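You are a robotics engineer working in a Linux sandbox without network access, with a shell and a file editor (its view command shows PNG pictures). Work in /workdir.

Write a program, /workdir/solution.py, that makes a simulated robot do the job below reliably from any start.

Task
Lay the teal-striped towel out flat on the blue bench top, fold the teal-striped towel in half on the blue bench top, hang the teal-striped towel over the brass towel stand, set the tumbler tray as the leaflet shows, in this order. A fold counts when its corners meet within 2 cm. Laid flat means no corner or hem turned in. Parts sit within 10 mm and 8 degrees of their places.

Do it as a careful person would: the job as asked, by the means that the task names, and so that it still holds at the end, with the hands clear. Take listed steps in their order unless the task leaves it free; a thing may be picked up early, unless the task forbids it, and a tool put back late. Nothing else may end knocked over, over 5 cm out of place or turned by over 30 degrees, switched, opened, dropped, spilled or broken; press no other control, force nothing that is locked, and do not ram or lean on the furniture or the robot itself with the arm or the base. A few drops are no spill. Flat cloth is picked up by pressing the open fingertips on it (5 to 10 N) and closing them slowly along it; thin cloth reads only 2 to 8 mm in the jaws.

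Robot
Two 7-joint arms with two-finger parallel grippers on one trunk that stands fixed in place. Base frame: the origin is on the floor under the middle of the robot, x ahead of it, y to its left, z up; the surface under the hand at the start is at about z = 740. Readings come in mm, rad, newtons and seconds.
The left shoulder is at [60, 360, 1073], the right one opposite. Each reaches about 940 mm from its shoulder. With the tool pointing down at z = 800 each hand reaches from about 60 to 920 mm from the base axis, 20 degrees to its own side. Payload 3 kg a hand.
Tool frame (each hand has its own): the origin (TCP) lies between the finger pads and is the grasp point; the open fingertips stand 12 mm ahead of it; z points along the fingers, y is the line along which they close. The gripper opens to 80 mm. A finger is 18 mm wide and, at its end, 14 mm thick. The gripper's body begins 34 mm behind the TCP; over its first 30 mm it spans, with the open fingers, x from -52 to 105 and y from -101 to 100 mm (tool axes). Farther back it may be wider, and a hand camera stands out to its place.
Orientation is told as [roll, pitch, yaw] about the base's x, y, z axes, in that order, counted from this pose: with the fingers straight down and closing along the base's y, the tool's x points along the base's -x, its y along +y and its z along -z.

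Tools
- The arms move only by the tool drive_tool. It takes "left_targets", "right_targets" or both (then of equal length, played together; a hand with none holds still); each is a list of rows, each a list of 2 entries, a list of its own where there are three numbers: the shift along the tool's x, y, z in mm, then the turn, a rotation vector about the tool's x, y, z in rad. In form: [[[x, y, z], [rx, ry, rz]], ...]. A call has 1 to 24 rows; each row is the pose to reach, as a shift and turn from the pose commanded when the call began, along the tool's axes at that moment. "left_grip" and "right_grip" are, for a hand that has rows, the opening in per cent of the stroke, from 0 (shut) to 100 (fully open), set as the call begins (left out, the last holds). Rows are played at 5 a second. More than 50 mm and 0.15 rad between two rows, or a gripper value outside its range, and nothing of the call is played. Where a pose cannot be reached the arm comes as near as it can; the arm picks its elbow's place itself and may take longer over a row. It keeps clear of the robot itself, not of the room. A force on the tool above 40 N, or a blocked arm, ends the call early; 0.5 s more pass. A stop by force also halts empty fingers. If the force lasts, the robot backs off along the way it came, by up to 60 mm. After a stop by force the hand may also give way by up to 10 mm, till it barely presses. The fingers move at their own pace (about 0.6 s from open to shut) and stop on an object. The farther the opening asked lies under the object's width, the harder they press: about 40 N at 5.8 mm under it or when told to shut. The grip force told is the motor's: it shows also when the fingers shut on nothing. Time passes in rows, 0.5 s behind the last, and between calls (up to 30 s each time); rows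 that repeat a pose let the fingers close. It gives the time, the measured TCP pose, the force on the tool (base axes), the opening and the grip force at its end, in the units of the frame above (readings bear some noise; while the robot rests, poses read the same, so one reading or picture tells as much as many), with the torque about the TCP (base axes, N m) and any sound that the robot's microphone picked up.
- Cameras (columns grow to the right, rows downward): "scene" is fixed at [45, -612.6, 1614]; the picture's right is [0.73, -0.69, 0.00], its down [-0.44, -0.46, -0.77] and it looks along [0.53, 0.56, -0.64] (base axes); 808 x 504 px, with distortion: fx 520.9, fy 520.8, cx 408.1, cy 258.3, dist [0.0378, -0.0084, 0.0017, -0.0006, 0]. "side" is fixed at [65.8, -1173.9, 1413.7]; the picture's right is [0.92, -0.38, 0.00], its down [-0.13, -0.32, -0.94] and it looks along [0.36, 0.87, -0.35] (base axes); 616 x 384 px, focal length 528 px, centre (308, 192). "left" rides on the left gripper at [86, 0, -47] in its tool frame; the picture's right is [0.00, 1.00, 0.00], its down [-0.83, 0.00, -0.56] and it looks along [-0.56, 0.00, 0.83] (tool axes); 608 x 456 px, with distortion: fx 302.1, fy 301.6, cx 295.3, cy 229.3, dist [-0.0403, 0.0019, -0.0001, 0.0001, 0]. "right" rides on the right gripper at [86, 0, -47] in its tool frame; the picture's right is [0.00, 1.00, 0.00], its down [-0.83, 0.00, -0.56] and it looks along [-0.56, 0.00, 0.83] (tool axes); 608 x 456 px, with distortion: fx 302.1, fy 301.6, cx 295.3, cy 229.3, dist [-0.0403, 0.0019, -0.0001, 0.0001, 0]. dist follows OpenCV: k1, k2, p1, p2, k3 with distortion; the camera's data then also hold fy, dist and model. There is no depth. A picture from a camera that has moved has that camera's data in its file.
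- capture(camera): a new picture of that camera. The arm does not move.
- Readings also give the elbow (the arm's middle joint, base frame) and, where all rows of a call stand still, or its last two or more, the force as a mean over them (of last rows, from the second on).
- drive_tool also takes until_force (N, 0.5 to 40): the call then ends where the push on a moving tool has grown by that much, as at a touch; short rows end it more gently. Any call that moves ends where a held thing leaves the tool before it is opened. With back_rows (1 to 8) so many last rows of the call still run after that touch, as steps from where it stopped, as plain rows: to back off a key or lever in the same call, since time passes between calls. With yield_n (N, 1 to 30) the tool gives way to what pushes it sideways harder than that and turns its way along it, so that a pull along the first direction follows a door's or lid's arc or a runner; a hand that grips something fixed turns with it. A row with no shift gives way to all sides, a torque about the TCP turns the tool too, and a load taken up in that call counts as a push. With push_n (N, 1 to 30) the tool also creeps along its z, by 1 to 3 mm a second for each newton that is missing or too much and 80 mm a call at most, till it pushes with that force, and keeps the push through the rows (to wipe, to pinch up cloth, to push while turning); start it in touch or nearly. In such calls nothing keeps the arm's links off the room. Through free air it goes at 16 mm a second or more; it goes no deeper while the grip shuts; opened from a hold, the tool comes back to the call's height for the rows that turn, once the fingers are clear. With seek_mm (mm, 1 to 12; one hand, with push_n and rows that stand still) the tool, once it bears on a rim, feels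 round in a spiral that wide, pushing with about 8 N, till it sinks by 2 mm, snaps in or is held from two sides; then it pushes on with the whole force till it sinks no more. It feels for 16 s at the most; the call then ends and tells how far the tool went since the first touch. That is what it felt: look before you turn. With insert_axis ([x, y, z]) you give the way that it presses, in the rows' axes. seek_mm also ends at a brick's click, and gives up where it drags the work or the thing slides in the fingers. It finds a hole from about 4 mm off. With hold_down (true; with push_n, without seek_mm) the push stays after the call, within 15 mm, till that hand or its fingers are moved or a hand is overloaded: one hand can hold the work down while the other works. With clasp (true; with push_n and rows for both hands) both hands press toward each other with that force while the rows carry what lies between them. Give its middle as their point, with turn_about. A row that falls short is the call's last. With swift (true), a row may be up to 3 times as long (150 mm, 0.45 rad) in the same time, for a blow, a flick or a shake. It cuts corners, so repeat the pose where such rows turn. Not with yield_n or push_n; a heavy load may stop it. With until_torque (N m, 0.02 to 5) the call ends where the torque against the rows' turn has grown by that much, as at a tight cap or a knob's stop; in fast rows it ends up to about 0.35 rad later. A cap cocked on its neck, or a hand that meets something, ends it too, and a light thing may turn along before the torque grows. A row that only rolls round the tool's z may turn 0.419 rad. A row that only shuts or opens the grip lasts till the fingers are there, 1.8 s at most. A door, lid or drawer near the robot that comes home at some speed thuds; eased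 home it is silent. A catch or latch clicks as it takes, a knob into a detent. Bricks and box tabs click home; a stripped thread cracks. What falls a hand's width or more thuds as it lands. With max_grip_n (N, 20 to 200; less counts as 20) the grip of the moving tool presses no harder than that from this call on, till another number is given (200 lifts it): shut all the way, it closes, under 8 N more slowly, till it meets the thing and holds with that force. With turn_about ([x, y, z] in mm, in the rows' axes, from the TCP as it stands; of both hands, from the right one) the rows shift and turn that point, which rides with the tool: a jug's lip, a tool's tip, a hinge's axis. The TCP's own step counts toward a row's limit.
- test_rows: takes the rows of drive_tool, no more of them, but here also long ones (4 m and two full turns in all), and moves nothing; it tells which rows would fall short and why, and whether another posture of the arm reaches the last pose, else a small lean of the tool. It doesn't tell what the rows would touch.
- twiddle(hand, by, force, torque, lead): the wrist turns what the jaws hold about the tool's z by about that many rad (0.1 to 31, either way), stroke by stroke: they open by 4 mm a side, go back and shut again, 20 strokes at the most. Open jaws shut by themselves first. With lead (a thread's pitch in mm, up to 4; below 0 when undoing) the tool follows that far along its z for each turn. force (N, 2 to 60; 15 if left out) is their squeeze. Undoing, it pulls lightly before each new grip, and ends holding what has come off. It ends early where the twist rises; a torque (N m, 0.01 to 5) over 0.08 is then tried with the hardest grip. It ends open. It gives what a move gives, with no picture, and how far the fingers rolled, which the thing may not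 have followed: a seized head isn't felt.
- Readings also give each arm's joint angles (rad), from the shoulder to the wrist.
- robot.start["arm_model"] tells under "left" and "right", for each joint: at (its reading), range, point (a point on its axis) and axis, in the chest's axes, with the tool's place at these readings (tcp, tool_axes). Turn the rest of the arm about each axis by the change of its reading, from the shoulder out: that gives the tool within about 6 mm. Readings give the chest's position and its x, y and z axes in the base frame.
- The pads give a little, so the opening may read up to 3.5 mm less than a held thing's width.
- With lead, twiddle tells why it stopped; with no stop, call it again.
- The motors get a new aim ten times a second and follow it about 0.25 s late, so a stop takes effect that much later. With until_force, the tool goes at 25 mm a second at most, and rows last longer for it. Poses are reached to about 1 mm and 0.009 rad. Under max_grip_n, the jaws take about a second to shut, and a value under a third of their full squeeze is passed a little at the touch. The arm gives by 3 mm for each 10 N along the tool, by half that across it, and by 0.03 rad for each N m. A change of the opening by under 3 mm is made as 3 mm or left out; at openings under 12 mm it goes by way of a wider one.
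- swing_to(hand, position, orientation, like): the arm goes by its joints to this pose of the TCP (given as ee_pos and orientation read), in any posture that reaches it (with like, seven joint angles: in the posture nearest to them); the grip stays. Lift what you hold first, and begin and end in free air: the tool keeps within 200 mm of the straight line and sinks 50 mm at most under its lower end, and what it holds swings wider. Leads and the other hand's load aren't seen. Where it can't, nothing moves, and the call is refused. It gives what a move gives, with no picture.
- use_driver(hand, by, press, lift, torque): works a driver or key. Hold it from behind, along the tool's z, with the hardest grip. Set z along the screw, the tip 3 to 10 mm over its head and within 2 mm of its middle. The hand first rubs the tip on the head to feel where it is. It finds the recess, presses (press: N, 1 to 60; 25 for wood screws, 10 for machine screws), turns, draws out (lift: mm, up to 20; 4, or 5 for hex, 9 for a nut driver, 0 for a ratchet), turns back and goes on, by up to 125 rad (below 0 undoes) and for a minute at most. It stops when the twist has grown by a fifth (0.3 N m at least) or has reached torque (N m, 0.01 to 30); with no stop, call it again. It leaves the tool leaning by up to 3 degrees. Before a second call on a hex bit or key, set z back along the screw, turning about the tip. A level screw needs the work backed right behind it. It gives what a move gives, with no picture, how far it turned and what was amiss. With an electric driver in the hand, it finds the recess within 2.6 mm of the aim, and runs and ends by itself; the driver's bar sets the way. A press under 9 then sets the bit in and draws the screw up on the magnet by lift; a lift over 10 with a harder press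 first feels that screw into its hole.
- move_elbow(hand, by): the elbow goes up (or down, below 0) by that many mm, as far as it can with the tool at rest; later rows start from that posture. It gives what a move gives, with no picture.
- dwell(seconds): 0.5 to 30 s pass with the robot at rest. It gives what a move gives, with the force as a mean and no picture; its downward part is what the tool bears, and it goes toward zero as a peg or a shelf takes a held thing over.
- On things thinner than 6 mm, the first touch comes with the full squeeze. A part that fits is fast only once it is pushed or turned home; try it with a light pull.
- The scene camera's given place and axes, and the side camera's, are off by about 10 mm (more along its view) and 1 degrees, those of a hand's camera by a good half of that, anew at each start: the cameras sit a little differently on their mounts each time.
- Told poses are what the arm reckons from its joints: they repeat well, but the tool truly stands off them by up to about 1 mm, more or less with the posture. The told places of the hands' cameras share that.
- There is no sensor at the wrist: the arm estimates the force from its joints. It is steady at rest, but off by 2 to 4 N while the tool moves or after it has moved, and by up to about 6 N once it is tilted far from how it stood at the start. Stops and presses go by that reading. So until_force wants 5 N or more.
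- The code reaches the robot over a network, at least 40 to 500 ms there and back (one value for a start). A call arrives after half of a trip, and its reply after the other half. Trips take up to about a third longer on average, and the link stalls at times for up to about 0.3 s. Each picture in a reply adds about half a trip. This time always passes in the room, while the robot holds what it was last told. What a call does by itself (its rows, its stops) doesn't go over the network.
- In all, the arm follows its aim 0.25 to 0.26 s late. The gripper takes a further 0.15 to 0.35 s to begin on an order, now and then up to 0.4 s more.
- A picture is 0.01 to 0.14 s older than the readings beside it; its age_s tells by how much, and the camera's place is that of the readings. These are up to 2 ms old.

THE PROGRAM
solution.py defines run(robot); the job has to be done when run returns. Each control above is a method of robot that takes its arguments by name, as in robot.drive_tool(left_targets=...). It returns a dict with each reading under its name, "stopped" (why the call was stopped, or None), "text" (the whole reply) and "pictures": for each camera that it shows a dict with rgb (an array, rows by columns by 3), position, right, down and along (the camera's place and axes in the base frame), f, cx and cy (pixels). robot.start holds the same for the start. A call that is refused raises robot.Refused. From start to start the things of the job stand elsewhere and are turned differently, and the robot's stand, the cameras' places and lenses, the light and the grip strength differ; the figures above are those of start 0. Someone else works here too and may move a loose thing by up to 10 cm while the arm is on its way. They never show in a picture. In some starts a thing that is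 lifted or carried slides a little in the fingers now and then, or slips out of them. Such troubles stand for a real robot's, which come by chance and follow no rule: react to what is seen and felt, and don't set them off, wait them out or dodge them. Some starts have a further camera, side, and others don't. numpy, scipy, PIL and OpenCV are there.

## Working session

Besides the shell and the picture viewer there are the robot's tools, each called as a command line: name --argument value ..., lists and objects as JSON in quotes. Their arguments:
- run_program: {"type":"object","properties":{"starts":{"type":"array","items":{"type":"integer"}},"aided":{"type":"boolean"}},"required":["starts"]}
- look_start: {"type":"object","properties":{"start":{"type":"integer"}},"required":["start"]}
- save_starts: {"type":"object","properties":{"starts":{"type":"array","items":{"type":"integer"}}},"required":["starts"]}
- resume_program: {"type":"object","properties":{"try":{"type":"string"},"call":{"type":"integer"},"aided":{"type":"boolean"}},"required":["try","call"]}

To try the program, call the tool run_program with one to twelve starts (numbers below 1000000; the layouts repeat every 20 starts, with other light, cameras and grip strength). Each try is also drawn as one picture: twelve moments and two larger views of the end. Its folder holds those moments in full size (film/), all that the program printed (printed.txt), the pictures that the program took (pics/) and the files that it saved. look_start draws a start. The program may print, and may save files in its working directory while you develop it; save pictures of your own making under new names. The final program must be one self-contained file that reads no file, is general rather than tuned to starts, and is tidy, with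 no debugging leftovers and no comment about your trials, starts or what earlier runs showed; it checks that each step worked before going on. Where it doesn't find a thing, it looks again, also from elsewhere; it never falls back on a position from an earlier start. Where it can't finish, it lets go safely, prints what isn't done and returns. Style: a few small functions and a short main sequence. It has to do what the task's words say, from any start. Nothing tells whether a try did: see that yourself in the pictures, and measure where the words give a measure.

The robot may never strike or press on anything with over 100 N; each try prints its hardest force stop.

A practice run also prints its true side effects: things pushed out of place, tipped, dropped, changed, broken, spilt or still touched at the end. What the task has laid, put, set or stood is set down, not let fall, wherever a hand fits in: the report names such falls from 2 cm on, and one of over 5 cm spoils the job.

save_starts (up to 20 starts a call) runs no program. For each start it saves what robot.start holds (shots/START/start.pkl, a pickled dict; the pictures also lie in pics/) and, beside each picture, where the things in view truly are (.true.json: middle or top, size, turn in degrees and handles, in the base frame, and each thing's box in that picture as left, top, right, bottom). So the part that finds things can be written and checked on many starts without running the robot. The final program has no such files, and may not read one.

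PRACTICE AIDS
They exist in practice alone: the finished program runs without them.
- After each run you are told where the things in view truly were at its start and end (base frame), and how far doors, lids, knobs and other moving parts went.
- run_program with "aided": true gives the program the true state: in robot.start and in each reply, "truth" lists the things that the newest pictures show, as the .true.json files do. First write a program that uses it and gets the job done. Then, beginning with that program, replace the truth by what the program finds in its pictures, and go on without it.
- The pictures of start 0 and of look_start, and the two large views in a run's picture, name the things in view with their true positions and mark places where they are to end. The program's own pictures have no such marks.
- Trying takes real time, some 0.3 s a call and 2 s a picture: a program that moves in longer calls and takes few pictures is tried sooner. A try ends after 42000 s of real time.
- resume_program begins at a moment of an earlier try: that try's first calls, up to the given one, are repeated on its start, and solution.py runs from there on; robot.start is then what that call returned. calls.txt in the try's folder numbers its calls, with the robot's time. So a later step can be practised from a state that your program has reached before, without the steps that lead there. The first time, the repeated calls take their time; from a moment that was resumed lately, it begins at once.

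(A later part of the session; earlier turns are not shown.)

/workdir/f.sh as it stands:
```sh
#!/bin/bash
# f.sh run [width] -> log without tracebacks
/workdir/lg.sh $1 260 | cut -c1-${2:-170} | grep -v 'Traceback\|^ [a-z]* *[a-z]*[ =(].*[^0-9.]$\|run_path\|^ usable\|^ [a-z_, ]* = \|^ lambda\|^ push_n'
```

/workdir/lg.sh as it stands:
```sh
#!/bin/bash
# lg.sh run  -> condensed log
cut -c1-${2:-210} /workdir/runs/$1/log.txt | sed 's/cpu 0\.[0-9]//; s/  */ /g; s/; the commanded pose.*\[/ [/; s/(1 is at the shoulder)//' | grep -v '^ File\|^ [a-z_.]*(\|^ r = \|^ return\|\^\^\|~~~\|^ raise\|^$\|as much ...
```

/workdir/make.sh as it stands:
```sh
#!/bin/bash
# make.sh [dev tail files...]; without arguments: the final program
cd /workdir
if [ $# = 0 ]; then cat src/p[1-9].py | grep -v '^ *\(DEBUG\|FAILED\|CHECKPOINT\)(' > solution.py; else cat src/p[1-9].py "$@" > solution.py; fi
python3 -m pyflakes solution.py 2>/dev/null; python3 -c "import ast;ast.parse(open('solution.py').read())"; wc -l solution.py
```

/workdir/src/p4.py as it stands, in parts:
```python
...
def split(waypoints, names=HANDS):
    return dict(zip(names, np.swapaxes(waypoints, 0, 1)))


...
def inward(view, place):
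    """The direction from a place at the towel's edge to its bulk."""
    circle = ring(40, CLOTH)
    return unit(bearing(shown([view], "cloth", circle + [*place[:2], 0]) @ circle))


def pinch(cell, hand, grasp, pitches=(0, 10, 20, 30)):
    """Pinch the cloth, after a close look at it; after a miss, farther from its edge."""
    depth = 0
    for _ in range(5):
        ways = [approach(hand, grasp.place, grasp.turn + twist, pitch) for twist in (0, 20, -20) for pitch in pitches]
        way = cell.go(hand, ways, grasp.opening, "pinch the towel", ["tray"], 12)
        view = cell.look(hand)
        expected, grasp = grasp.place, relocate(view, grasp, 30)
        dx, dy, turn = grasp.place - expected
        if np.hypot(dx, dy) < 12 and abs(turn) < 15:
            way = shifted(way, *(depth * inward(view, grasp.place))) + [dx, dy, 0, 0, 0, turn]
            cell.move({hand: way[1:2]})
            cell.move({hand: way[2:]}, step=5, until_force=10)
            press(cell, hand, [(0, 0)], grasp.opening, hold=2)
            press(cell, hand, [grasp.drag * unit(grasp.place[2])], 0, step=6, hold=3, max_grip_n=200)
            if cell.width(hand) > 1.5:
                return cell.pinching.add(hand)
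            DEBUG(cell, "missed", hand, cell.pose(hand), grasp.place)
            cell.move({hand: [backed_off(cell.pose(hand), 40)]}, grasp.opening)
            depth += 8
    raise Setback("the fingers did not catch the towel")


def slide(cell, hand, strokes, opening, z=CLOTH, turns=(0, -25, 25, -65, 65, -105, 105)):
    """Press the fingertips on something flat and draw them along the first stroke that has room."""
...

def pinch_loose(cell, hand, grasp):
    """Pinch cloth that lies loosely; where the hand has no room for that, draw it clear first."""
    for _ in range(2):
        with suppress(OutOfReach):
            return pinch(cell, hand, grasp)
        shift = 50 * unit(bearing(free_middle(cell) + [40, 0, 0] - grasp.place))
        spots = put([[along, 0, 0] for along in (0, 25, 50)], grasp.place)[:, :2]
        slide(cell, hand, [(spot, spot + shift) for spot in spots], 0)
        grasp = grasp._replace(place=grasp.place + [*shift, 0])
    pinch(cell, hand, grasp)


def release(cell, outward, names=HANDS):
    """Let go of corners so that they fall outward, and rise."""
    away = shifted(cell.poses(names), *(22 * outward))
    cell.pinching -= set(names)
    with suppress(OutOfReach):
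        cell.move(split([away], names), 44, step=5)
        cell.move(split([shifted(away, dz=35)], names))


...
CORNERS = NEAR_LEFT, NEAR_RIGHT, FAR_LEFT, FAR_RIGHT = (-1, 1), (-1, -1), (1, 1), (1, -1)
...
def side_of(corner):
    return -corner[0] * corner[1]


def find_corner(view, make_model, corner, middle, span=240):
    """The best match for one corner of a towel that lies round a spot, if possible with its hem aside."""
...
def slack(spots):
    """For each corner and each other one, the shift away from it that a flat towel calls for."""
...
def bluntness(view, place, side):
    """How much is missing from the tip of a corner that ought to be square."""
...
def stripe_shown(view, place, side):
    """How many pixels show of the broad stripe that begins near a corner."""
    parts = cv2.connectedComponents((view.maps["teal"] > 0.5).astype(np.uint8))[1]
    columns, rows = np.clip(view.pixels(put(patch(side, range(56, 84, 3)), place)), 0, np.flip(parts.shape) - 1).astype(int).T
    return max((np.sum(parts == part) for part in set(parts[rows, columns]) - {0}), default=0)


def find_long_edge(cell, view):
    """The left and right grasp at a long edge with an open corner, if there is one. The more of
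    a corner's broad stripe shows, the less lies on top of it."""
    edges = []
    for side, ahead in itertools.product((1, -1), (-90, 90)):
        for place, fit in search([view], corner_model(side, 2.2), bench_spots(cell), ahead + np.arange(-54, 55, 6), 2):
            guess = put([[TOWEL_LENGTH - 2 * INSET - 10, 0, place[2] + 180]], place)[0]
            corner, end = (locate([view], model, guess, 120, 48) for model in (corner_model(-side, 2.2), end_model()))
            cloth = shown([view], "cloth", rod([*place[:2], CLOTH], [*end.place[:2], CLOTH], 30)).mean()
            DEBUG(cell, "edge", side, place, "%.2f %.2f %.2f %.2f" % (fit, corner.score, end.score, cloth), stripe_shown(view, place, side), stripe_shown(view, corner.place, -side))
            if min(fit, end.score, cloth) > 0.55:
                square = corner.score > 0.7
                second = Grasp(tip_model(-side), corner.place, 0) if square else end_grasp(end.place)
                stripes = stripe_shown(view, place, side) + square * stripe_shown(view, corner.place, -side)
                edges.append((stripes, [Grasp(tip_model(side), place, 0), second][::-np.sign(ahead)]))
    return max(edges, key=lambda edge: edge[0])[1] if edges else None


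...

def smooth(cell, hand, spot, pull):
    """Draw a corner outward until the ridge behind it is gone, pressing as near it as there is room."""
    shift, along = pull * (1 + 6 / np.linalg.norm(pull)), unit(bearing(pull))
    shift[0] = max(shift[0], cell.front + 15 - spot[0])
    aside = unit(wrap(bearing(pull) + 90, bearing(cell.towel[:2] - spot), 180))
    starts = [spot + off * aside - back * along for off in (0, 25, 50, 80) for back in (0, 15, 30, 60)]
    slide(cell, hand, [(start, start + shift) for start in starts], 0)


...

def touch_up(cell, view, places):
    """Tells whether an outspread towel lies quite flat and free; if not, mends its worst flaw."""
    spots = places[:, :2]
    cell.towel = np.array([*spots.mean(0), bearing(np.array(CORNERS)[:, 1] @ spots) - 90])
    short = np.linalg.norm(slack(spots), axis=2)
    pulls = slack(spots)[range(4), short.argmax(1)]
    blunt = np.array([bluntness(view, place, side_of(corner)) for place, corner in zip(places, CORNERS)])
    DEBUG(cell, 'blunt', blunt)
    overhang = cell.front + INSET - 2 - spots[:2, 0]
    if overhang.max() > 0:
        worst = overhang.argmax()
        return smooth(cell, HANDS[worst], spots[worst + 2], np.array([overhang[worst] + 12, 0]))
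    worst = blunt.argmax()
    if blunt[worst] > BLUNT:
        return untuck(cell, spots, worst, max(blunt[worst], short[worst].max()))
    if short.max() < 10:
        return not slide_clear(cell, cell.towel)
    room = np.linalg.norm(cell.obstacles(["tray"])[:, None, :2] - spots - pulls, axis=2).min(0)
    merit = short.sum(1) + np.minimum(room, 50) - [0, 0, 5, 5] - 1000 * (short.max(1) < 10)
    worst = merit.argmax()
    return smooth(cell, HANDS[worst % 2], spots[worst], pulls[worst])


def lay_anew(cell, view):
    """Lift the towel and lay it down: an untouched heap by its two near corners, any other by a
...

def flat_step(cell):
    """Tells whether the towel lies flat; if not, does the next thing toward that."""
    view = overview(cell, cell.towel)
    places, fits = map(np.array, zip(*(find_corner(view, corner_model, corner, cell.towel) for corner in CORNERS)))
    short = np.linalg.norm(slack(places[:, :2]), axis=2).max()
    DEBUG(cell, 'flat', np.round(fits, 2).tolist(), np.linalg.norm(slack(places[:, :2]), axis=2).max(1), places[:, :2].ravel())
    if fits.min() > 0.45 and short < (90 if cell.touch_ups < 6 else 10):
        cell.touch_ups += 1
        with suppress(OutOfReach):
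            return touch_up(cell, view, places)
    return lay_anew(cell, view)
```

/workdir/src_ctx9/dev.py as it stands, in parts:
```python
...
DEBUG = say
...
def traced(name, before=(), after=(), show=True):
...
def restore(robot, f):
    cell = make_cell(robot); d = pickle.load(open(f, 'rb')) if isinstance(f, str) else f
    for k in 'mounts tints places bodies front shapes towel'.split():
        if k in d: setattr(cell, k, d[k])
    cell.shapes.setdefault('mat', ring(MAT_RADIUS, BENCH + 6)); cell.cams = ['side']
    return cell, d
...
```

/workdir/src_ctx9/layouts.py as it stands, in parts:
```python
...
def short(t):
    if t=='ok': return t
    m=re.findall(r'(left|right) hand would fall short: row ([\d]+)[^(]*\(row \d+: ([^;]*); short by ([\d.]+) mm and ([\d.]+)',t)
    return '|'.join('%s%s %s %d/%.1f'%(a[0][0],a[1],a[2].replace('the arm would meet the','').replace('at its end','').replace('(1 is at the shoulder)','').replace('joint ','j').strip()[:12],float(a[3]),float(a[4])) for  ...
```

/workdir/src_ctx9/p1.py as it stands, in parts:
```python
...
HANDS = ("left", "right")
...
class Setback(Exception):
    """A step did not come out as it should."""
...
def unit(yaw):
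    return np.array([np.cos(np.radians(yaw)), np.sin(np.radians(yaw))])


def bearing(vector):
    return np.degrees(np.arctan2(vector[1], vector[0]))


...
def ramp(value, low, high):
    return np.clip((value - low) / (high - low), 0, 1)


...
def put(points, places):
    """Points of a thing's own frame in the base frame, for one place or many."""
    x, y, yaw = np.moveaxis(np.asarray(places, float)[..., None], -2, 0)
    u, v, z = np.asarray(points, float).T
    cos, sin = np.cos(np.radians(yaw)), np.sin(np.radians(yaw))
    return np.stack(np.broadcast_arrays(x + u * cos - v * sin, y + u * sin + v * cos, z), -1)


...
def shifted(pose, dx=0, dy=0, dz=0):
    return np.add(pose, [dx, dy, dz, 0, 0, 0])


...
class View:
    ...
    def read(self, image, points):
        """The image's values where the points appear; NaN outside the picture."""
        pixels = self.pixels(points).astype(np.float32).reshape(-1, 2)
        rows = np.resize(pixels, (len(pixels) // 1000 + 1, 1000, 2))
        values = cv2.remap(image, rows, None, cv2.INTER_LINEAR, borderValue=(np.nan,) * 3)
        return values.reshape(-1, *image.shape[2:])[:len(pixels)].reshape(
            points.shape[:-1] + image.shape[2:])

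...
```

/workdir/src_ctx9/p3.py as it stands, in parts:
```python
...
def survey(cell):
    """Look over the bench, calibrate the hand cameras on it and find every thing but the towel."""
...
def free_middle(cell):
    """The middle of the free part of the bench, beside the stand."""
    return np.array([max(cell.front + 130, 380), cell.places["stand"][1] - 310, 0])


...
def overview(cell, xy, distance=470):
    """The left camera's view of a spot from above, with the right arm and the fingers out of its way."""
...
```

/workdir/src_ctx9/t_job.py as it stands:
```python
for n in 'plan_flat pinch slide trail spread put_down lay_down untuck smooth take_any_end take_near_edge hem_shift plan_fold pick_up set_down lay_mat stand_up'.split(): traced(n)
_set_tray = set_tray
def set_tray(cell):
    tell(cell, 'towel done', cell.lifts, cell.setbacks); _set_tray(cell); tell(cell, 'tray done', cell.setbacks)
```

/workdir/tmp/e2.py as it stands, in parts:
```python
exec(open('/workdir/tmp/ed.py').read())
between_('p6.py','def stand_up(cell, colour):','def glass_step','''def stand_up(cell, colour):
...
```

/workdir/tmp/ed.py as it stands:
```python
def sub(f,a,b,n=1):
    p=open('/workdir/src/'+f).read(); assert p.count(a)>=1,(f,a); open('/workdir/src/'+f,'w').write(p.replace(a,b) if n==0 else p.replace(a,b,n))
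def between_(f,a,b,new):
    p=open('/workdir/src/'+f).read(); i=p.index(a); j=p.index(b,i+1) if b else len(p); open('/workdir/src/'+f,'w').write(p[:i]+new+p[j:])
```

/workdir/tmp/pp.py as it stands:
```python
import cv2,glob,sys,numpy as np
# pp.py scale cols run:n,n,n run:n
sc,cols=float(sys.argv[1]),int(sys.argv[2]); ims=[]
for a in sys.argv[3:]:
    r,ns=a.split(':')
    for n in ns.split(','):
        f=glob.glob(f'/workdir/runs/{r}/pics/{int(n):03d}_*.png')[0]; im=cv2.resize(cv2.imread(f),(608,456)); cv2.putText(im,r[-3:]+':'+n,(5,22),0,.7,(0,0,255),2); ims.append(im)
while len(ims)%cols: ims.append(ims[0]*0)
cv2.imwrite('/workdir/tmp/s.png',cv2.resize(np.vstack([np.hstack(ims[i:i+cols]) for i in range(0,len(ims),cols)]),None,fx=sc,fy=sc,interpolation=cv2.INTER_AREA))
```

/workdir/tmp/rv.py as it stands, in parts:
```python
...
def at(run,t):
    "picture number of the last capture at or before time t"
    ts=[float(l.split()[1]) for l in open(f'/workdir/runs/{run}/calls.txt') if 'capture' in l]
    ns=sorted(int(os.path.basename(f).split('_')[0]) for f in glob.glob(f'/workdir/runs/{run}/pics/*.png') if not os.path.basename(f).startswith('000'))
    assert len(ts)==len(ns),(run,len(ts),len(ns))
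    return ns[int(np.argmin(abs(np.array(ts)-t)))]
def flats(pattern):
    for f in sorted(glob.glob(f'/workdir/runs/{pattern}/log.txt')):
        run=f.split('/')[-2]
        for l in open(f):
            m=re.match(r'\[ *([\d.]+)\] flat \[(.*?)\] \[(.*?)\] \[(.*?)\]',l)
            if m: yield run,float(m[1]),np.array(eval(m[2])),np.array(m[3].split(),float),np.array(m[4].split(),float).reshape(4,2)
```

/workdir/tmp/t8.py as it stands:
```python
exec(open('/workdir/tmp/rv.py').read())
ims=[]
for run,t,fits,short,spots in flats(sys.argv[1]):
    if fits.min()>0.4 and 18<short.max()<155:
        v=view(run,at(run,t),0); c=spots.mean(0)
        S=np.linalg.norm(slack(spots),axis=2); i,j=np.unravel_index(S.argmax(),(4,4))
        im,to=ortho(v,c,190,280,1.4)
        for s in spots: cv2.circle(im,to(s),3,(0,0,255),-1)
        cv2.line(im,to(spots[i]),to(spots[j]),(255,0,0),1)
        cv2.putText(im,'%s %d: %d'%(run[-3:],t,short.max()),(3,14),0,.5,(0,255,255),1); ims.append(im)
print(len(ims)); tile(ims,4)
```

View /workdir/tmp/s.png

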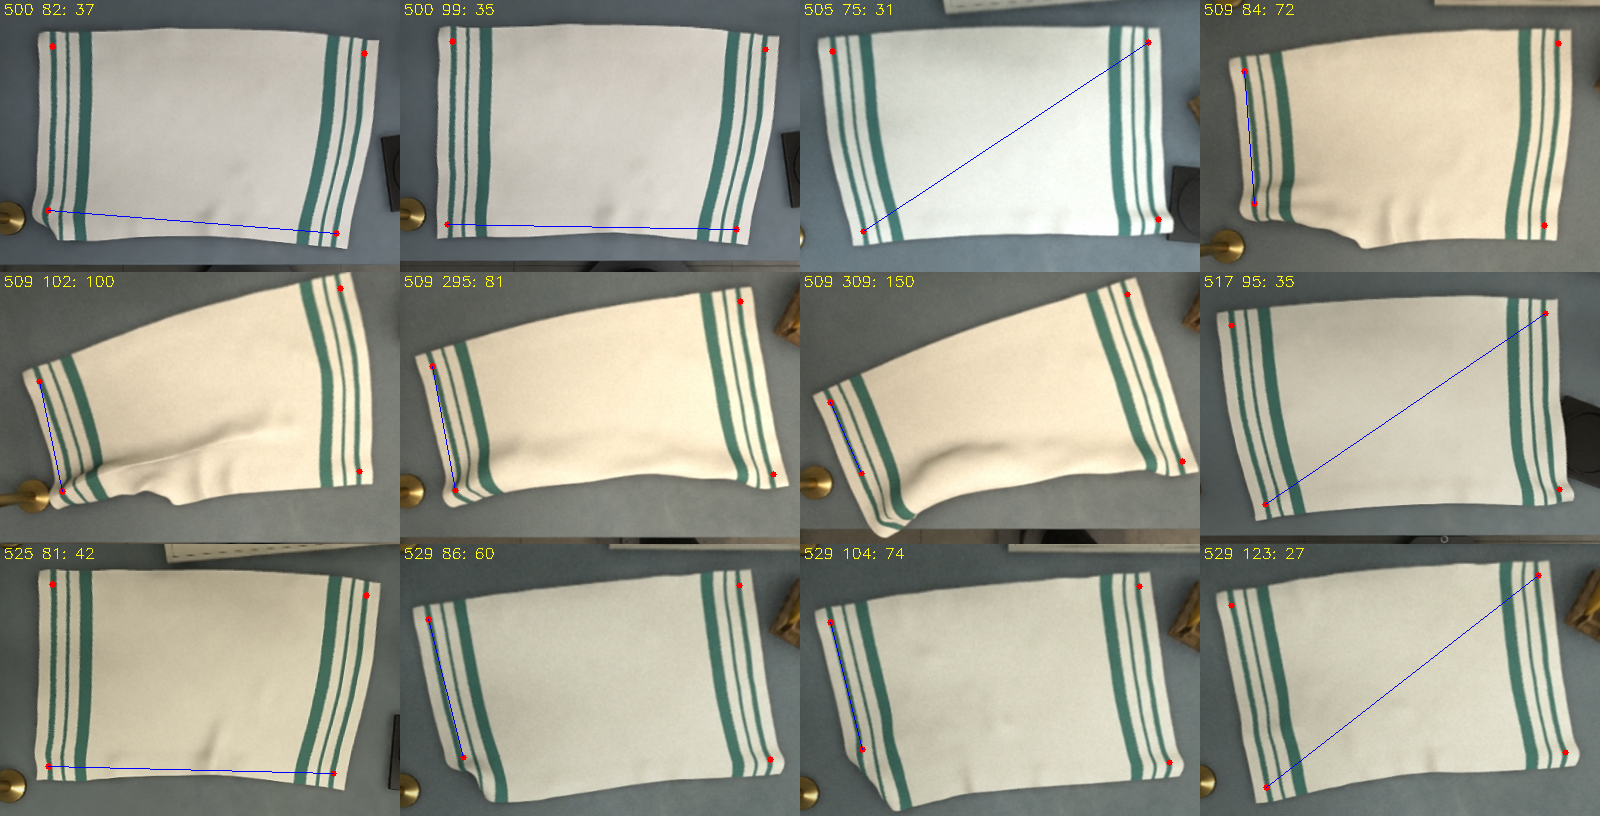

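```bash
cd /workdir && cat > tmp/e3.py <<'E'
exec(open('/workdir/tmp/ed.py').read())
sub('p4.py','''def pinch(cell, hand, grasp, pitches=(0, 10, 20, 30)):
    """Pinch the cloth, after a close look at it; after a miss, farther from its edge."""
''','''def pinch(cell, hand, grasp, pitches=(0, 10, 20, 30), twists=(0, 20, -20)):
    """Pinch the cloth after a close look at it; with a leaning hand or after a miss, farther from its edge."""
''')
sub('p4.py','for twist in (0, 20, -20) for pitch in pitches]','for twist in twists for pitch in pitches]')
sub('p4.py','''            way = shifted(way, *(depth * inward(view, grasp.place))) + [dx, dy, 0, 0, 0, turn]
''','''            deeper = (depth + 7 * ramp(way[0, 4], 10, 30)) * inward(view, grasp.place)
            way = shifted(way, *deeper) + [dx, dy, 0, 0, 0, turn]
''')
between_('p4.py','def pinch_loose','def release','''def pinch_loose(cell, hand, grasp):
    """Pinch cloth that lies loosely, with the hand at any turn; if none has room, draw the cloth clear."""
    for _ in range(3):
        with suppress(OutOfReach):
            return pinch(cell, hand, grasp, twists=(0, 20, -20, 45, -45, 70, -70, 90, -90))
        shift = 50 * unit(bearing(free_middle(cell) + [40, 0, 0] - grasp.place))
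        spots = put([[along, 0, 0] for along in (0, 25, 50)], grasp.place)[:, :2]
        slide(cell, hand, [(spot, spot + shift) for spot in spots], 0)
        grasp = grasp._replace(place=grasp.place + [*shift, 0])
    raise Setback("there is no room to pinch the towel")


''')
sub('p4.py','''def smooth(cell, hand''','''def unroll(cell, spots, index, size):
    """Stroke along a hem away from a long edge that is turned under, so that it rolls out, and back."""
    hem, edge = (unit(bearing(spots[index ^ other] - spots[index])) for other in (2, 1))
    starts = [spots[index] + (size + 10) * hem + off * edge for off in (10, 35, 60, 85)]
    slide(cell, HANDS[index % 2], [(start, start + share * size * hem, start) for share in (2, 1) for start in starts], 0)


def smooth(cell, hand''')
sub('p4.py','''    if short.max() < 10:
        return not slide_clear''','''    hems = short[range(4), np.arange(4) ^ 2]
    worst = (hems + blunt).argmax()
    if hems[worst] > 40:
        return unroll(cell, spots, worst, hems[worst])
    if short.max() < 10:
        return not slide_clear''')
sub('t_job.py','untuck smooth','untuck unroll smooth')
E
python3 tmp/e3.py; cat > src/t.py <<'E'
for n in 'plan_flat pinch slide trail spread put_down lay_down untuck unroll smooth take_any_end'.split(): traced(n)
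def run(robot):
    cell, d = restore(robot, '/workdir/runs/061_start509/survey.pkl'); cell.state = dict(robot.start)
    cell.towel = np.array([446., 169, 0]); cell.lifts = ['corners']
    for i in range(3):
        if flat_step(cell): break
    overview(cell, cell.towel)
E
./make.sh src/dev.py src/t.py; sed -n 42,48p runs/061_start509/calls.txt
```

```text
1728 solution.py
42 76.4 s drive_tool
43 76.6 s test_rows
44 79.9 s drive_tool
45 80.1 s test_rows
46 84.4 s drive_tool
47 84.6 s capture
48 86.2 s test_rows
```

resume_program --try "061_start509" --call 46

```text
start 509: the program crashed; ended at 189 s after 61 calls; force stops 0; side effects: service towel is still touched; picture: runs/062_start509/film.png
truly, at the start (base frame, mm): 
truly, at the end (base frame, mm): 
Traceback (most recent call last):
  File "solution.py", line 1727, in run
    if flat_step(cell): break
       ~~~~~~~~~^^^^^^
  File "solution.py", line 1173, in flat_step
    return lay_anew(cell, view)
  File "solution.py", line 1157, in lay_anew
    pinch_loose(cell, hand, grasp)
    ~~~~~~~~~~~^^^^^^^^^^^^^^^^^^^
  File "solution.py", line 836, in pinch_loose
    return pinch(cell, hand, grasp, twists=(0, 20, -20, 45, -45, 70, -70, 90, -90))
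  File "solution.py", line 1665, in g
    r = f(cell, *a, **k)
  File "solution.py", line 815, in pinch
    raise Setback("the fingers did not catch the towel")
<run_path>.Setback: the fingers did not catch the towel
```

```bash
cd /workdir; ./f.sh 062_start509 200 | grep -v "locate teal\|posture"; ls runs/062_start509/pics | grep png | tr '\n' ' '; python3 tmp/pp.py 0.9 3 062_start509:$(ls runs/062_start509/pics | grep 't.png' | grep -v ^000 | cut -d_ -f1 | tail -9 | paste -sd,)
```

```text
[ 87.0] flat [0.74, 0.93, 0.87, 0.83] [73. 38. 73. 30.] [341. 422. 310. 15. 526. 435. 565. -3.]
[ 87.0] blunt [9. 5. 4. 5.]
[103.6] slide left L [423. 362. 843. -0. 30. -90.] 0.0 R [ 420. -450. 1120. -0. -0. 33.] 79.8 
[103.6] unroll L [423. 362. 843. -0. 30. -90.] 0.0 R [ 420. -450. 1120. -0. -0. 33.] 79.8 
[109.1] flat [0.65, 0.93, 0.84, 0.83] [135. 61. 135. 39.] [406. 450. 309. 47. 529. 439. 565. 7.]
 locate striped [230. 59. 66.] 120 -> [305.1 40.1 1. ] 0.92
[109.1] edge 1 [ 402. 453. -114.] 0.50 0.94 0.92 0.93 431 1547
 locate striped [634. 26. 109.] 120 -> [566.5 -1.8 159.1] 0.82
[109.1] edge 1 [493. 432. -71.] 0.39 0.37 0.82 0.96 545 1547
 locate striped [593. 435. 266.] 120 -> [527.8 443.8 234.7] 0.84
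[109.1] edge 1 [566. 6. 86.] 0.84 0.85 0.84 0.96 1547 545
 locate striped [311. 478. 270.] 120 -> [394.9 452.8 255.1] 0.88
[109.1] edge 1 [315. 48. 90.] 0.39 0.52 0.88 0.95 1547 431
 locate striped [614. 18. 101.] 120 -> [573.2 9.2 94.9] 0.79
[109.1] edge -1 [530. 440. -79.] 0.85 0.84 0.79 0.97 545 1547
 locate striped [343. 28. 83.] 120 -> [304.8 44.2 33.1] 0.85
[109.1] edge -1 [398. 454. -97.] 0.52 0.39 0.85 0.93 431 1547
 locate striped [376. 472. 261.] 120 -> [400.4 452.1 268.7] 0.92
[109.1] edge -1 [308. 48. 81.] 0.94 0.50 0.92 0.94 1547 431
 locate striped [633. 421. 252.] 120 -> [527.7 447.1 208.9] 0.89
[109.1] edge -1 [503. 11. 72.] 0.37 0.39 0.89 0.94 1547 545
[109.1] plan_flat edge [436. 169. 0.] L [ 392. 218. 1135. 0. 9. 0.] 0.0 R [ 420. -450. 1120. 0. 0. 33.] 79.8 
 locate striped [530. 440. 281.] 30 -> [528.9 434.1 283.7] 1.00
[123.1] pinch left L [524. 420. 759. 1. 30. -96.] 2.7 R [ 420. -450. 1120. 0. 0. 33.] 79.8 
 locate striped [566. 6. 86.] 30 -> [562.5 12.3 87.3] 1.00
[140.6] missed right [552. 24. 758. -0. 30. 132.] [562. 12. 87.]
 locate striped [562. 12. 87.] 30 -> [566.1 15.3 82.9] 0.84
[154.5] missed right [550. 34. 757. -0. 30. 128.] [566. 15. 83.]
 locate striped [566. 15. 83.] 30 -> [572.9 16.1 88. ] 0.75
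[168.5] missed right [554. 41. 758. -0. 30. 133.] [573. 16. 88.]
 locate striped [573. 16. 88.] 30 -> [580.3 19.6 86.5] 0.66
[179.3] missed right [564. 56. 757. -0. 30. 131.] [580. 20. 86.]
 locate striped [580. 20. 86.] 30 -> [594.5 23.5 93.4] 0.52
064_left.png 080_left.png 084_left.png 093_right.png 103_right.png 113_right.png 122_right.png 132_right.png 
```

View /workdir/tmp/s.png

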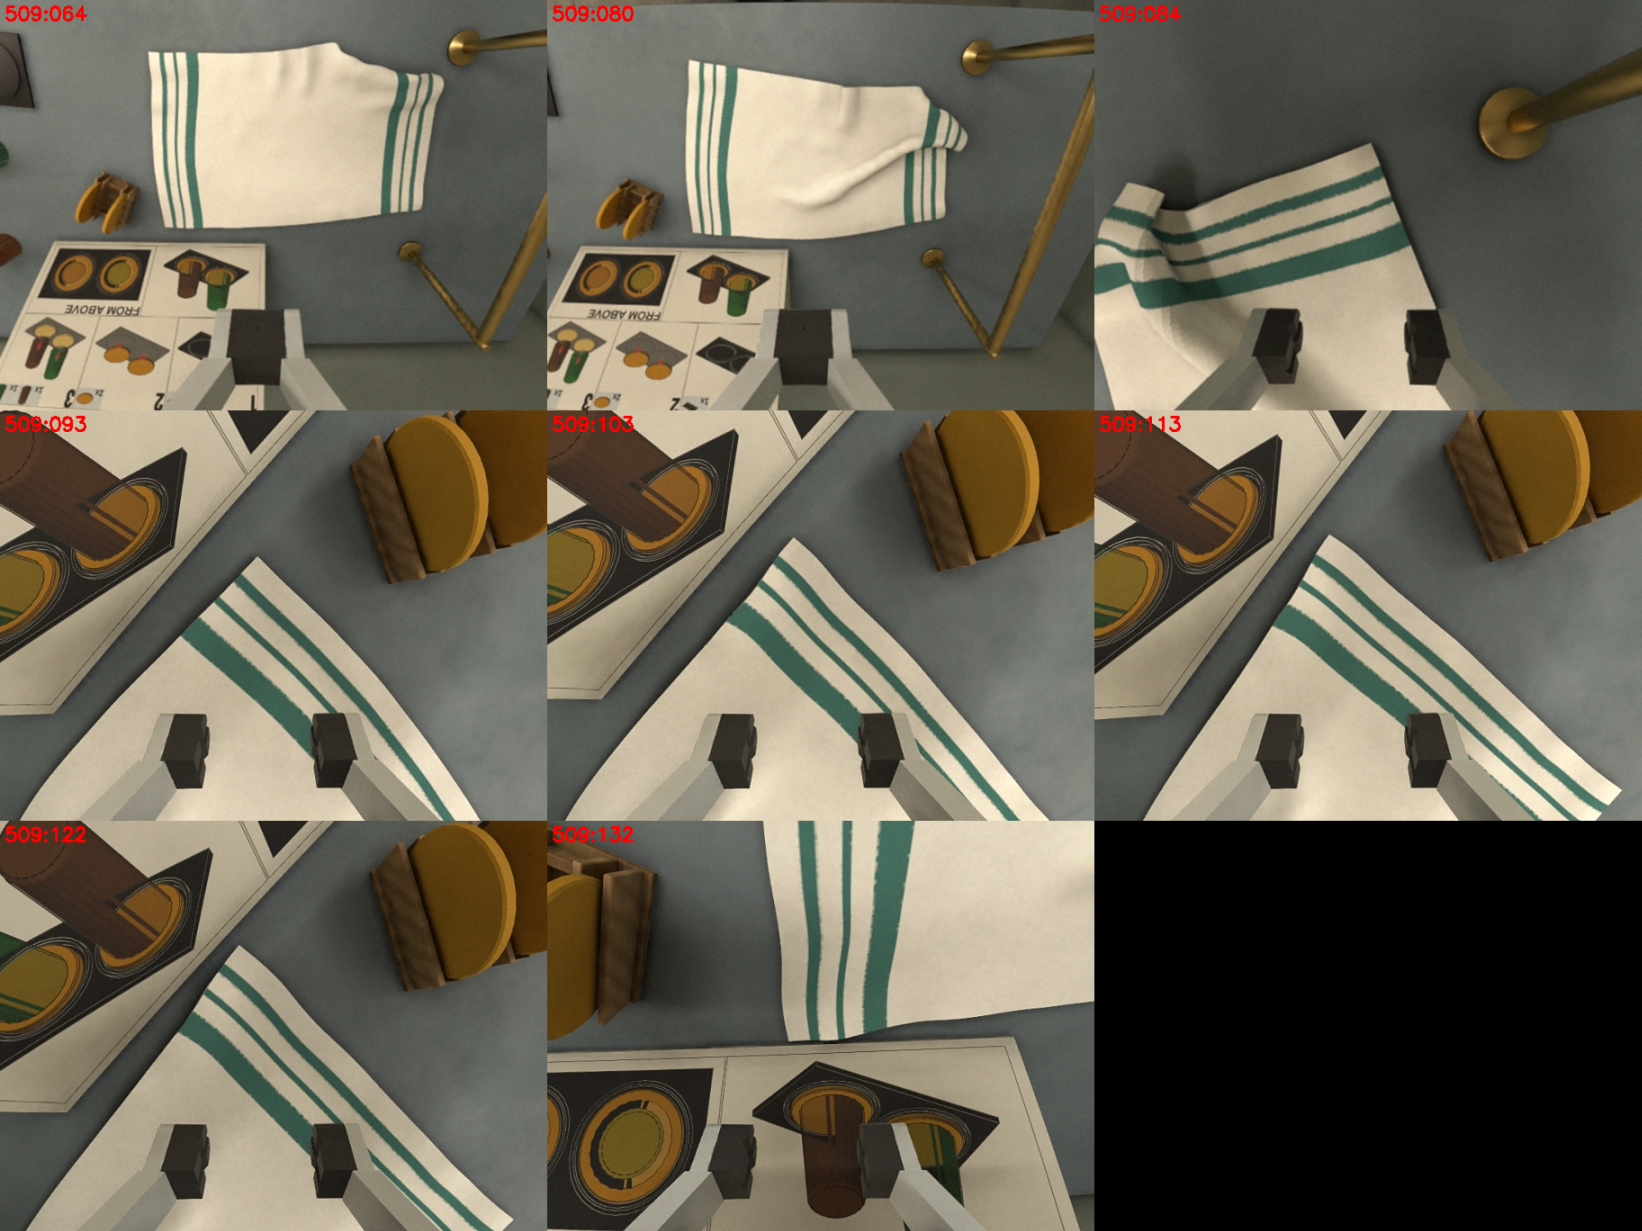

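```bash
cd /workdir
cat > tmp/e4.py <<'E'
exec(open('/workdir/tmp/ed.py').read())
between_('p4.py','def unroll(','def smooth(','')
sub('p4.py','''    hems = short[range(4), np.arange(4) ^ 2]
    worst = (hems + blunt).argmax()
    if hems[worst] > 40:
        return unroll(cell, spots, worst, hems[worst])
''','')
sub('t_job.py','untuck unroll smooth','untuck smooth'); sub('t.py','untuck unroll smooth','untuck smooth')
sub('p4.py','twists=(0, 20, -20, 45, -45, 70, -70, 90, -90)','twists=(0, 90, -90, 20, -20, 70, -70)')
sub('p4.py','with the hand at any turn; if none has room, draw the cloth clear.','along either thread; if the hand has no room, draw the cloth clear.')
sub('p4.py','def touch_up(cell, view, places):','def touch_up(cell, spots, blunt):')
sub('p4.py','''    spots = places[:, :2]
    cell.towel = np.array([*spots.mean(0)''','''    cell.towel = np.array([*spots.mean(0)''')
sub('p4.py','''    blunt = np.array([bluntness(view, place, side_of(corner)) for place, corner in zip(places, CORNERS)])
    DEBUG(cell, 'blunt', blunt)
''','')
between_('p4.py','def flat_step(cell):',None,'''def flat_step(cell):
    """Tells whether the towel lies flat; if not, does the next thing toward that."""
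    view = overview(cell, cell.towel)
    places, fits = map(np.array, zip(*(find_corner(view, corner_model, corner, cell.towel) for corner in CORNERS)))
    short = np.linalg.norm(slack(places[:, :2]), axis=2)
    DEBUG(cell, 'flat', np.round(fits, 2).tolist(), short.max(1), places[:, :2].ravel())
    if fits.min() > 0.45 and short.max() < (90 if cell.touch_ups < 6 else 10):
        blunt = np.array([bluntness(view, place, side_of(corner)) for place, corner in zip(places, CORNERS)])
        DEBUG(cell, 'blunt', blunt)
        edge_turned_under = max(short[0, 2], short[1, 3]) > 30 + 2 * blunt.max()
        if not edge_turned_under:
            cell.touch_ups += 1
            with suppress(OutOfReach):
                return touch_up(cell, places[:, :2], blunt)
    return lay_anew(cell, view)
''')
sub('p4.py','''                stripes = stripe_shown(view, place, side) + square * stripe_shown(view, corner.place, -side)
''','''                stripes = (fit * stripe_shown(view, place, side)
                           + square * corner.score * stripe_shown(view, corner.place, -side))
''')
E
python3 tmp/e4.py; ./make.sh src/dev.py src/t.py
```

```text
1719 solution.py
```

resume_program --try "061_start509" --call 46

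```text
start 509: the program ran to its end; ended at 219 s after 87 calls; force stops 0; side effects: none; picture: runs/063_start509/film.png
truly, at the start (base frame, mm): 
truly, at the end (base frame, mm):
```

```bash
cd /workdir; ./f.sh 063_start509 200 | grep -v "locate\|posture\| edge -\?1 "; cat > tmp/last.sh <<'E'
#!/bin/bash
# last.sh run count scale cols
python3 /workdir/tmp/pp.py ${3:-0.7} ${4:-3} $1:$(ls /workdir/runs/$1/pics | grep 't.png' | grep -v ^000 | cut -d_ -f1 | sort -n | tail -$2 | paste -sd,)
E
chmod +x tmp/last.sh; tmp/last.sh 063_start509 9
```

```text
[ 87.0] flat [0.74, 0.94, 0.88, 0.82] [73. 38. 73. 30.] [341. 422. 310. 15. 526. 435. 565. -3.]
[ 87.0] blunt [9. 6. 5. 6.]
[ 87.0] plan_flat edge [436. 169. 0.] L [ 402. 170. 1134. 0. 9. 0.] 0.0 R [ 420. -450. 1120. -0. 0. 33.] 79.8 
[ 99.8] pinch left L [524. 416. 759. 0. 30. -79.] 4.2 R [ 420. -450. 1120. -0. -0. 33.] 79.8 
[113.8] slide right L [524. 415. 759. 0. 30. -79.] 4.2 R [480. 90. 831. 0. 41. 130.] 0.0 
[130.7] slide right L [524. 415. 759. 0. 30. -79.] 4.2 R [493. 69. 853. 0. 0. 130.] 0.0 
[146.4] missed right [531. 49. 757. 0. 20. 108.] [535. 39. 88.]
[161.1] pinch right L [524. 415. 759. 0. 30. -79.] 4.2 R [546. 42. 756. 0. -0. 14.] 4.5 
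[176.1] spread L [334. 374. 772. 1. 39. -90.] 4.2 R [334. -34. 773. -1. -0. 90.] 3.9 
[190.1] flat [0.86, 0.92, 0.82, 0.86] [11. 12. 12. 0.] [272. 384. 311. -43. 526. 406. 572. -33.]
[190.1] blunt [3. 5. 6. 2.]
[199.5] slide right L [ 391. 169. 1135. 0. 9. 0.] 0.0 R [302. -61. 853. 0. 0. 65.] 0.0 
[199.5] smooth right L [ 391. 169. 1135. 0. 9. 0.] 0.0 R [302. -61. 853. 0. 0. 65.] 0.0 
[204.1] flat [0.87, 0.95, 0.83, 0.85] [4. 0. 4. 0.] [273. 384. 306. -55. 526. 405. 566. -36.]
[204.1] blunt [3. 3. 6. 2.]
[213.7] slide left L [423. 355. 844. -0. 30. -65.] 69.6 R [ 420. -449. 1121. 0. 0. 33.] 79.8 
```

View /workdir/tmp/s.png

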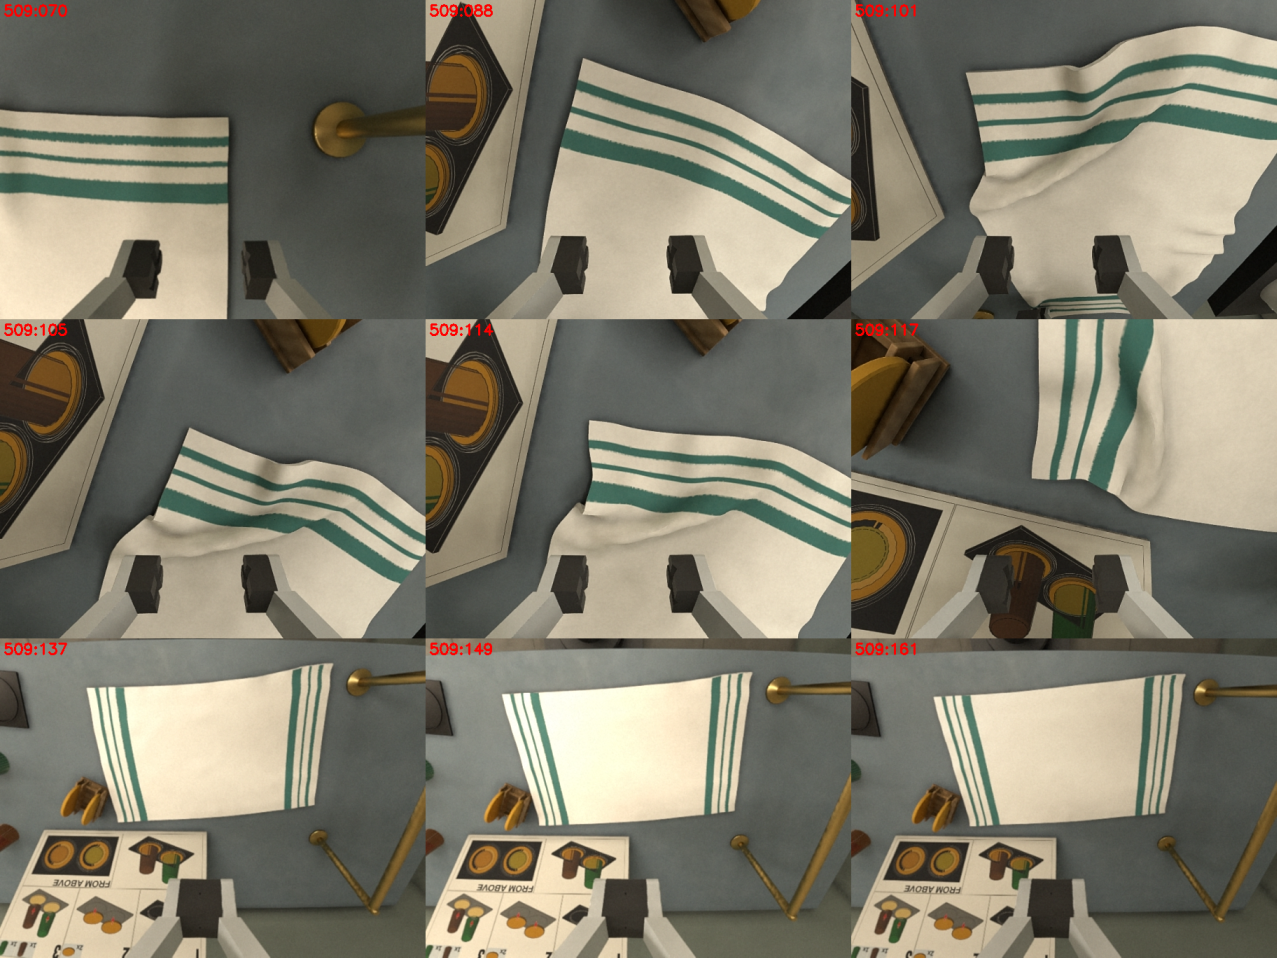

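```bash
cd /workdir && ./f.sh 061_start512 260 | grep -v "locate\|posture\| edge -\?1 " | head -60 | cut -c1-260; python3 - <<'E'
exec(open('/workdir/tmp/rv.py').read())
print([(t,at('061_start512',t)) for t in (20,40,45,55,65,75,85,100,125,130,140)])
E
ls runs/061_start512/pics | grep 't.png' | head -32 | tr '\n' ' '
```

```text
[ 11.7] CHECKPOINT survey
[ 23.6] flat [0.9, 0.79, 0.48, 0.5] [296. 306. 306. 296.] [449. 191. 522. -10. 537. 193. 517. -12.]
[ 23.6] plan_flat corners [486. 145. 0.] L [ 401. 151. 1134. 0. 9. 0.] 0.0 R [ 420. -449. 1120. -0. -0. 33.] 80.1 
[ 37.1] pinch left L [449. 186. 757. 0. -0. -84.] 3.4 R [ 419. -449. 1120. -0. -0. 32.] 80.1 
[ 53.8] missed right [516. -3. 759. -0. 10. 89.] [514. -7. 89.]
[ 71.7] missed right [501. 2. 758. -1. -1. 75.] [493. -2. 76.]
[ 84.9] missed right [492. 12. 761. 0. -0. 73.] [478. 3. 73.]
[ 86.5] SETBACK the fingers did not catch the towel flat_step>lay_anew>take_near_edge>pinch
[ 95.0] put_down L [501. 314. 808. -0. 0. -90.] 43.5 R [492. 12. 798. 0. 0. 73.] 36.0 
[ 95.0] lay_down L [501. 314. 808. -0. 0. -90.] 43.5 R [492. 12. 798. 0. 0. 73.] 36.0 
[110.4] flat [0.65, 0.91, 0.67, 0.47] [204. 245. 209. 245.] [486. 318. 461. 9. 650. 244. 449. 15.]
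[110.4] plan_flat corners [486. 145. 0.] L [ 450. 150. 1137. 0. 16. 0.] 0.0 R [ 419. -450. 1119. 0. 0. 32.] 80.1 
[126.2] pinch left L [ 487. 309. 763. 0. -0. -105.] 4.2 R [ 419. -451. 1119. 0. 0. 32.] 80.1 
[143.4] pinch right L [486. 315. 826. -0. 0. -90.] 4.1 R [461. 14. 756. -0. 0. 65.] 4.8 
[143.4] take_near_edge L [486. 315. 826. -0. 0. -90.] 4.1 R [461. 14. 756. -0. 0. 65.] 4.8 
[159.0] spread L [383. 365. 773. 1. 30. -90.] 4.1 R [386. -70. 772. -1. -0. 90.] 4.8 
[171.2] flat [0.89, 0.96, 0.9, 0.9] [10. 10. 10. 5.] [357. 384. 369. -50. 605. 390. 622. -48.]
[171.2] blunt [9. 5. 5. 5.]
[182.0] slide right L [ 489. 144. 1135. 0. 16. -0.] 0.0 R [361. -66. 853. 0. -0. 65.] 0.0 
[182.0] smooth right L [ 489. 144. 1135. 0. 16. -0.] 0.0 R [361. -66. 853. 0. -0. 65.] 0.0 
[187.5] flat [0.91, 0.96, 0.9, 0.88] [7. 1. 7. 7.] [354. 379. 360. -61. 605. 390. 618. -50.]
[187.5] blunt [6. 3. 3. 3.]
[187.5] CHECKPOINT flat
[192.5] hem_shift [-30. 220.] L [ 498. 4. 1087. 0. 16. -0.] 0.0 R [ 420. -450. 1120. -0. 0. 32.] 80.1 
[206.7] slide left L [454. 276. 853. -1. 0. -65.] 69.7 R [ 420. -450. 1120. -0. 0. 32.] 80.1 
[212.0] hem_shift [-0. 20.] L [ 468. 225. 1088. -0. 16. 0.] 0.0 R [ 420. -450. 1120. 0. 0. 32.] 80.1 
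[222.8] slide left L [455. 291. 853. 0. 0. -65.] 69.5 R [ 420. -450. 1120. 0. 0. 32.] 80.1 
[228.1] hem_shift L [ 469. 239. 1087. 0. 16. 0.] 0.0 R [ 420. -450. 1120. 0. 0. 32.] 80.1 
[240.3] pinch left L [337. 190. 756. -0. 0. -2.] 4.2 R [ 420. -450. 1120. 0. 0. 32.] 80.1 
[257.8] pinch right L [343. 211. 800. -18. 0. -3.] 4.2 R [574. 177. 757. -0. 10. 175.] 4.1 
[257.8] SETBACK there is no room to fold the towel fold_step>fold_over>lay_lower_half>plan_fold>choose
[267.9] put_down L [321. 210. 808. -18. 0. -2.] 44.2 R [550. 175. 802. 0. 10. 175.] 44.0 
[267.9] lay_down L [321. 210. 808. -18. 0. -2.] 44.2 R [550. 175. 802. 0. 10. 175.] 44.0 
[305.0] hem_shift L [ 383. 234. 1079. 0. 2. -0.] 0.0 R [ 419. -450. 1121. 0. 0. 33.] 80.1 
[316.9] pinch left L [333. 194. 756. -0. 0. -3.] 4.2 R [ 419. -450. 1121. 0. 0. 33.] 80.1 
[336.3] pinch right L [337. 214. 799. -18. 0. -3.] 4.2 R [573. 161. 757. -0. 10. 194.] 4.9 
[336.3] plan_fold [346. 145. 0.] L [337. 214. 799. -18. 0. -3.] 4.2 R [573. 161. 757. -0. 10. 194.] 4.9 
[353.6] lower [346. 145. 0.] [357. 140. -1.] [3. 2.] 256.0
[369.5] fold error [-4. -0. 3. -1.] [357. 140. -1.]
[369.5] CHECKPOINT fold
[387.2] pinch left L [525. 268. 760. 0. -0. -94.] 11.1 R [ 420. -450. 1120. -0. 0. 33.] 79.9 
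[400.8] pinch right L [525. 268. 760. 0. -0. -94.] 11.1 R [530. 9. 759. 0. -0. 95.] 12.1 
[434.9] hangs 0.91
[434.9] CHECKPOINT hang
[438.5] towel done ['corners'] 2
 search tray -> [ 405.2 -257.1 84. ] 0.86
[454.4] pick_up mat L [ 420. 450. 1120. 0. 0. -32.] 79.6 R [ 559. -142. 920. -0. -0. -25.] 5.1 
[462.5] set_down L [ 420. 450. 1120. 0. 0. -32.] 79.6 R [ 406. -314. 799. 43. 0. 30.] 5.1 
[469.2] lay_mat L [ 420. 450. 1120. 0. 0. -32.] 79.6 R [ 414. -328. 878. 43. 0. 30.] 76.2 
 search tray -> [ 405.9 -257.6 84.8] 0.84
 search tray -> [ 405.5 -257.9 84. ] 0.84
[490.6] pick_up mat L [ 420. 450. 1120. 0. 0. -32.] 79.6 R [ 541. -182. 920. -0. -0. -24.] 5.1 
[498.8] set_down L [ 420. 450. 1120. 0. 0. -32.] 79.6 R [ 416. -221. 799. 43. -0. 30.] 5.1 
[505.4] lay_mat L [ 420. 450. 1120. 0. 0. -32.] 79.6 R [ 424. -236. 878. 43. 0. 30.] 76.2 
 search tray -> [ 405.7 -257.7 84.1] 0.82
 search tray -> [ 405.7 -257.1 84.8] 0.82
 search green -> [ 588.4 -263. 285.6] 0.89
 search green -> [ 582. -256.4 279.8] 0.87
 search green -> [ 601. -277.5 313.8] 0.60
[530.5] pick_up green L [ 420. 450. 1120. 0. 0. -32.] 79.6 R [ 588. -266. 853. 0. 15. 30.] 50.8 
[(20, 14), (40, 36), (45, 40), (55, 50), (65, 53), (75, 63), (85, 74), (100, 92), (125, 107), (130, 107), (140, 111)]
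000_left.png 000_right.png 001_left.png 002_right.png 004_left.png 005_right.png 008_left.png 009_right.png 011_left.png 013_right.png 021_left.png 026_left.png 036_right.png 040_right.png 050_right.png 053_right.png 063_right.png 067_right.png 075_left.png 076_right.png 092_left.png 097_left.png 107_right.png 111_right.png 130_left.png 142_left.png 149_left.png 161_left.png 174_left.png 177_left.png 186_right.png 198_left.png 
```

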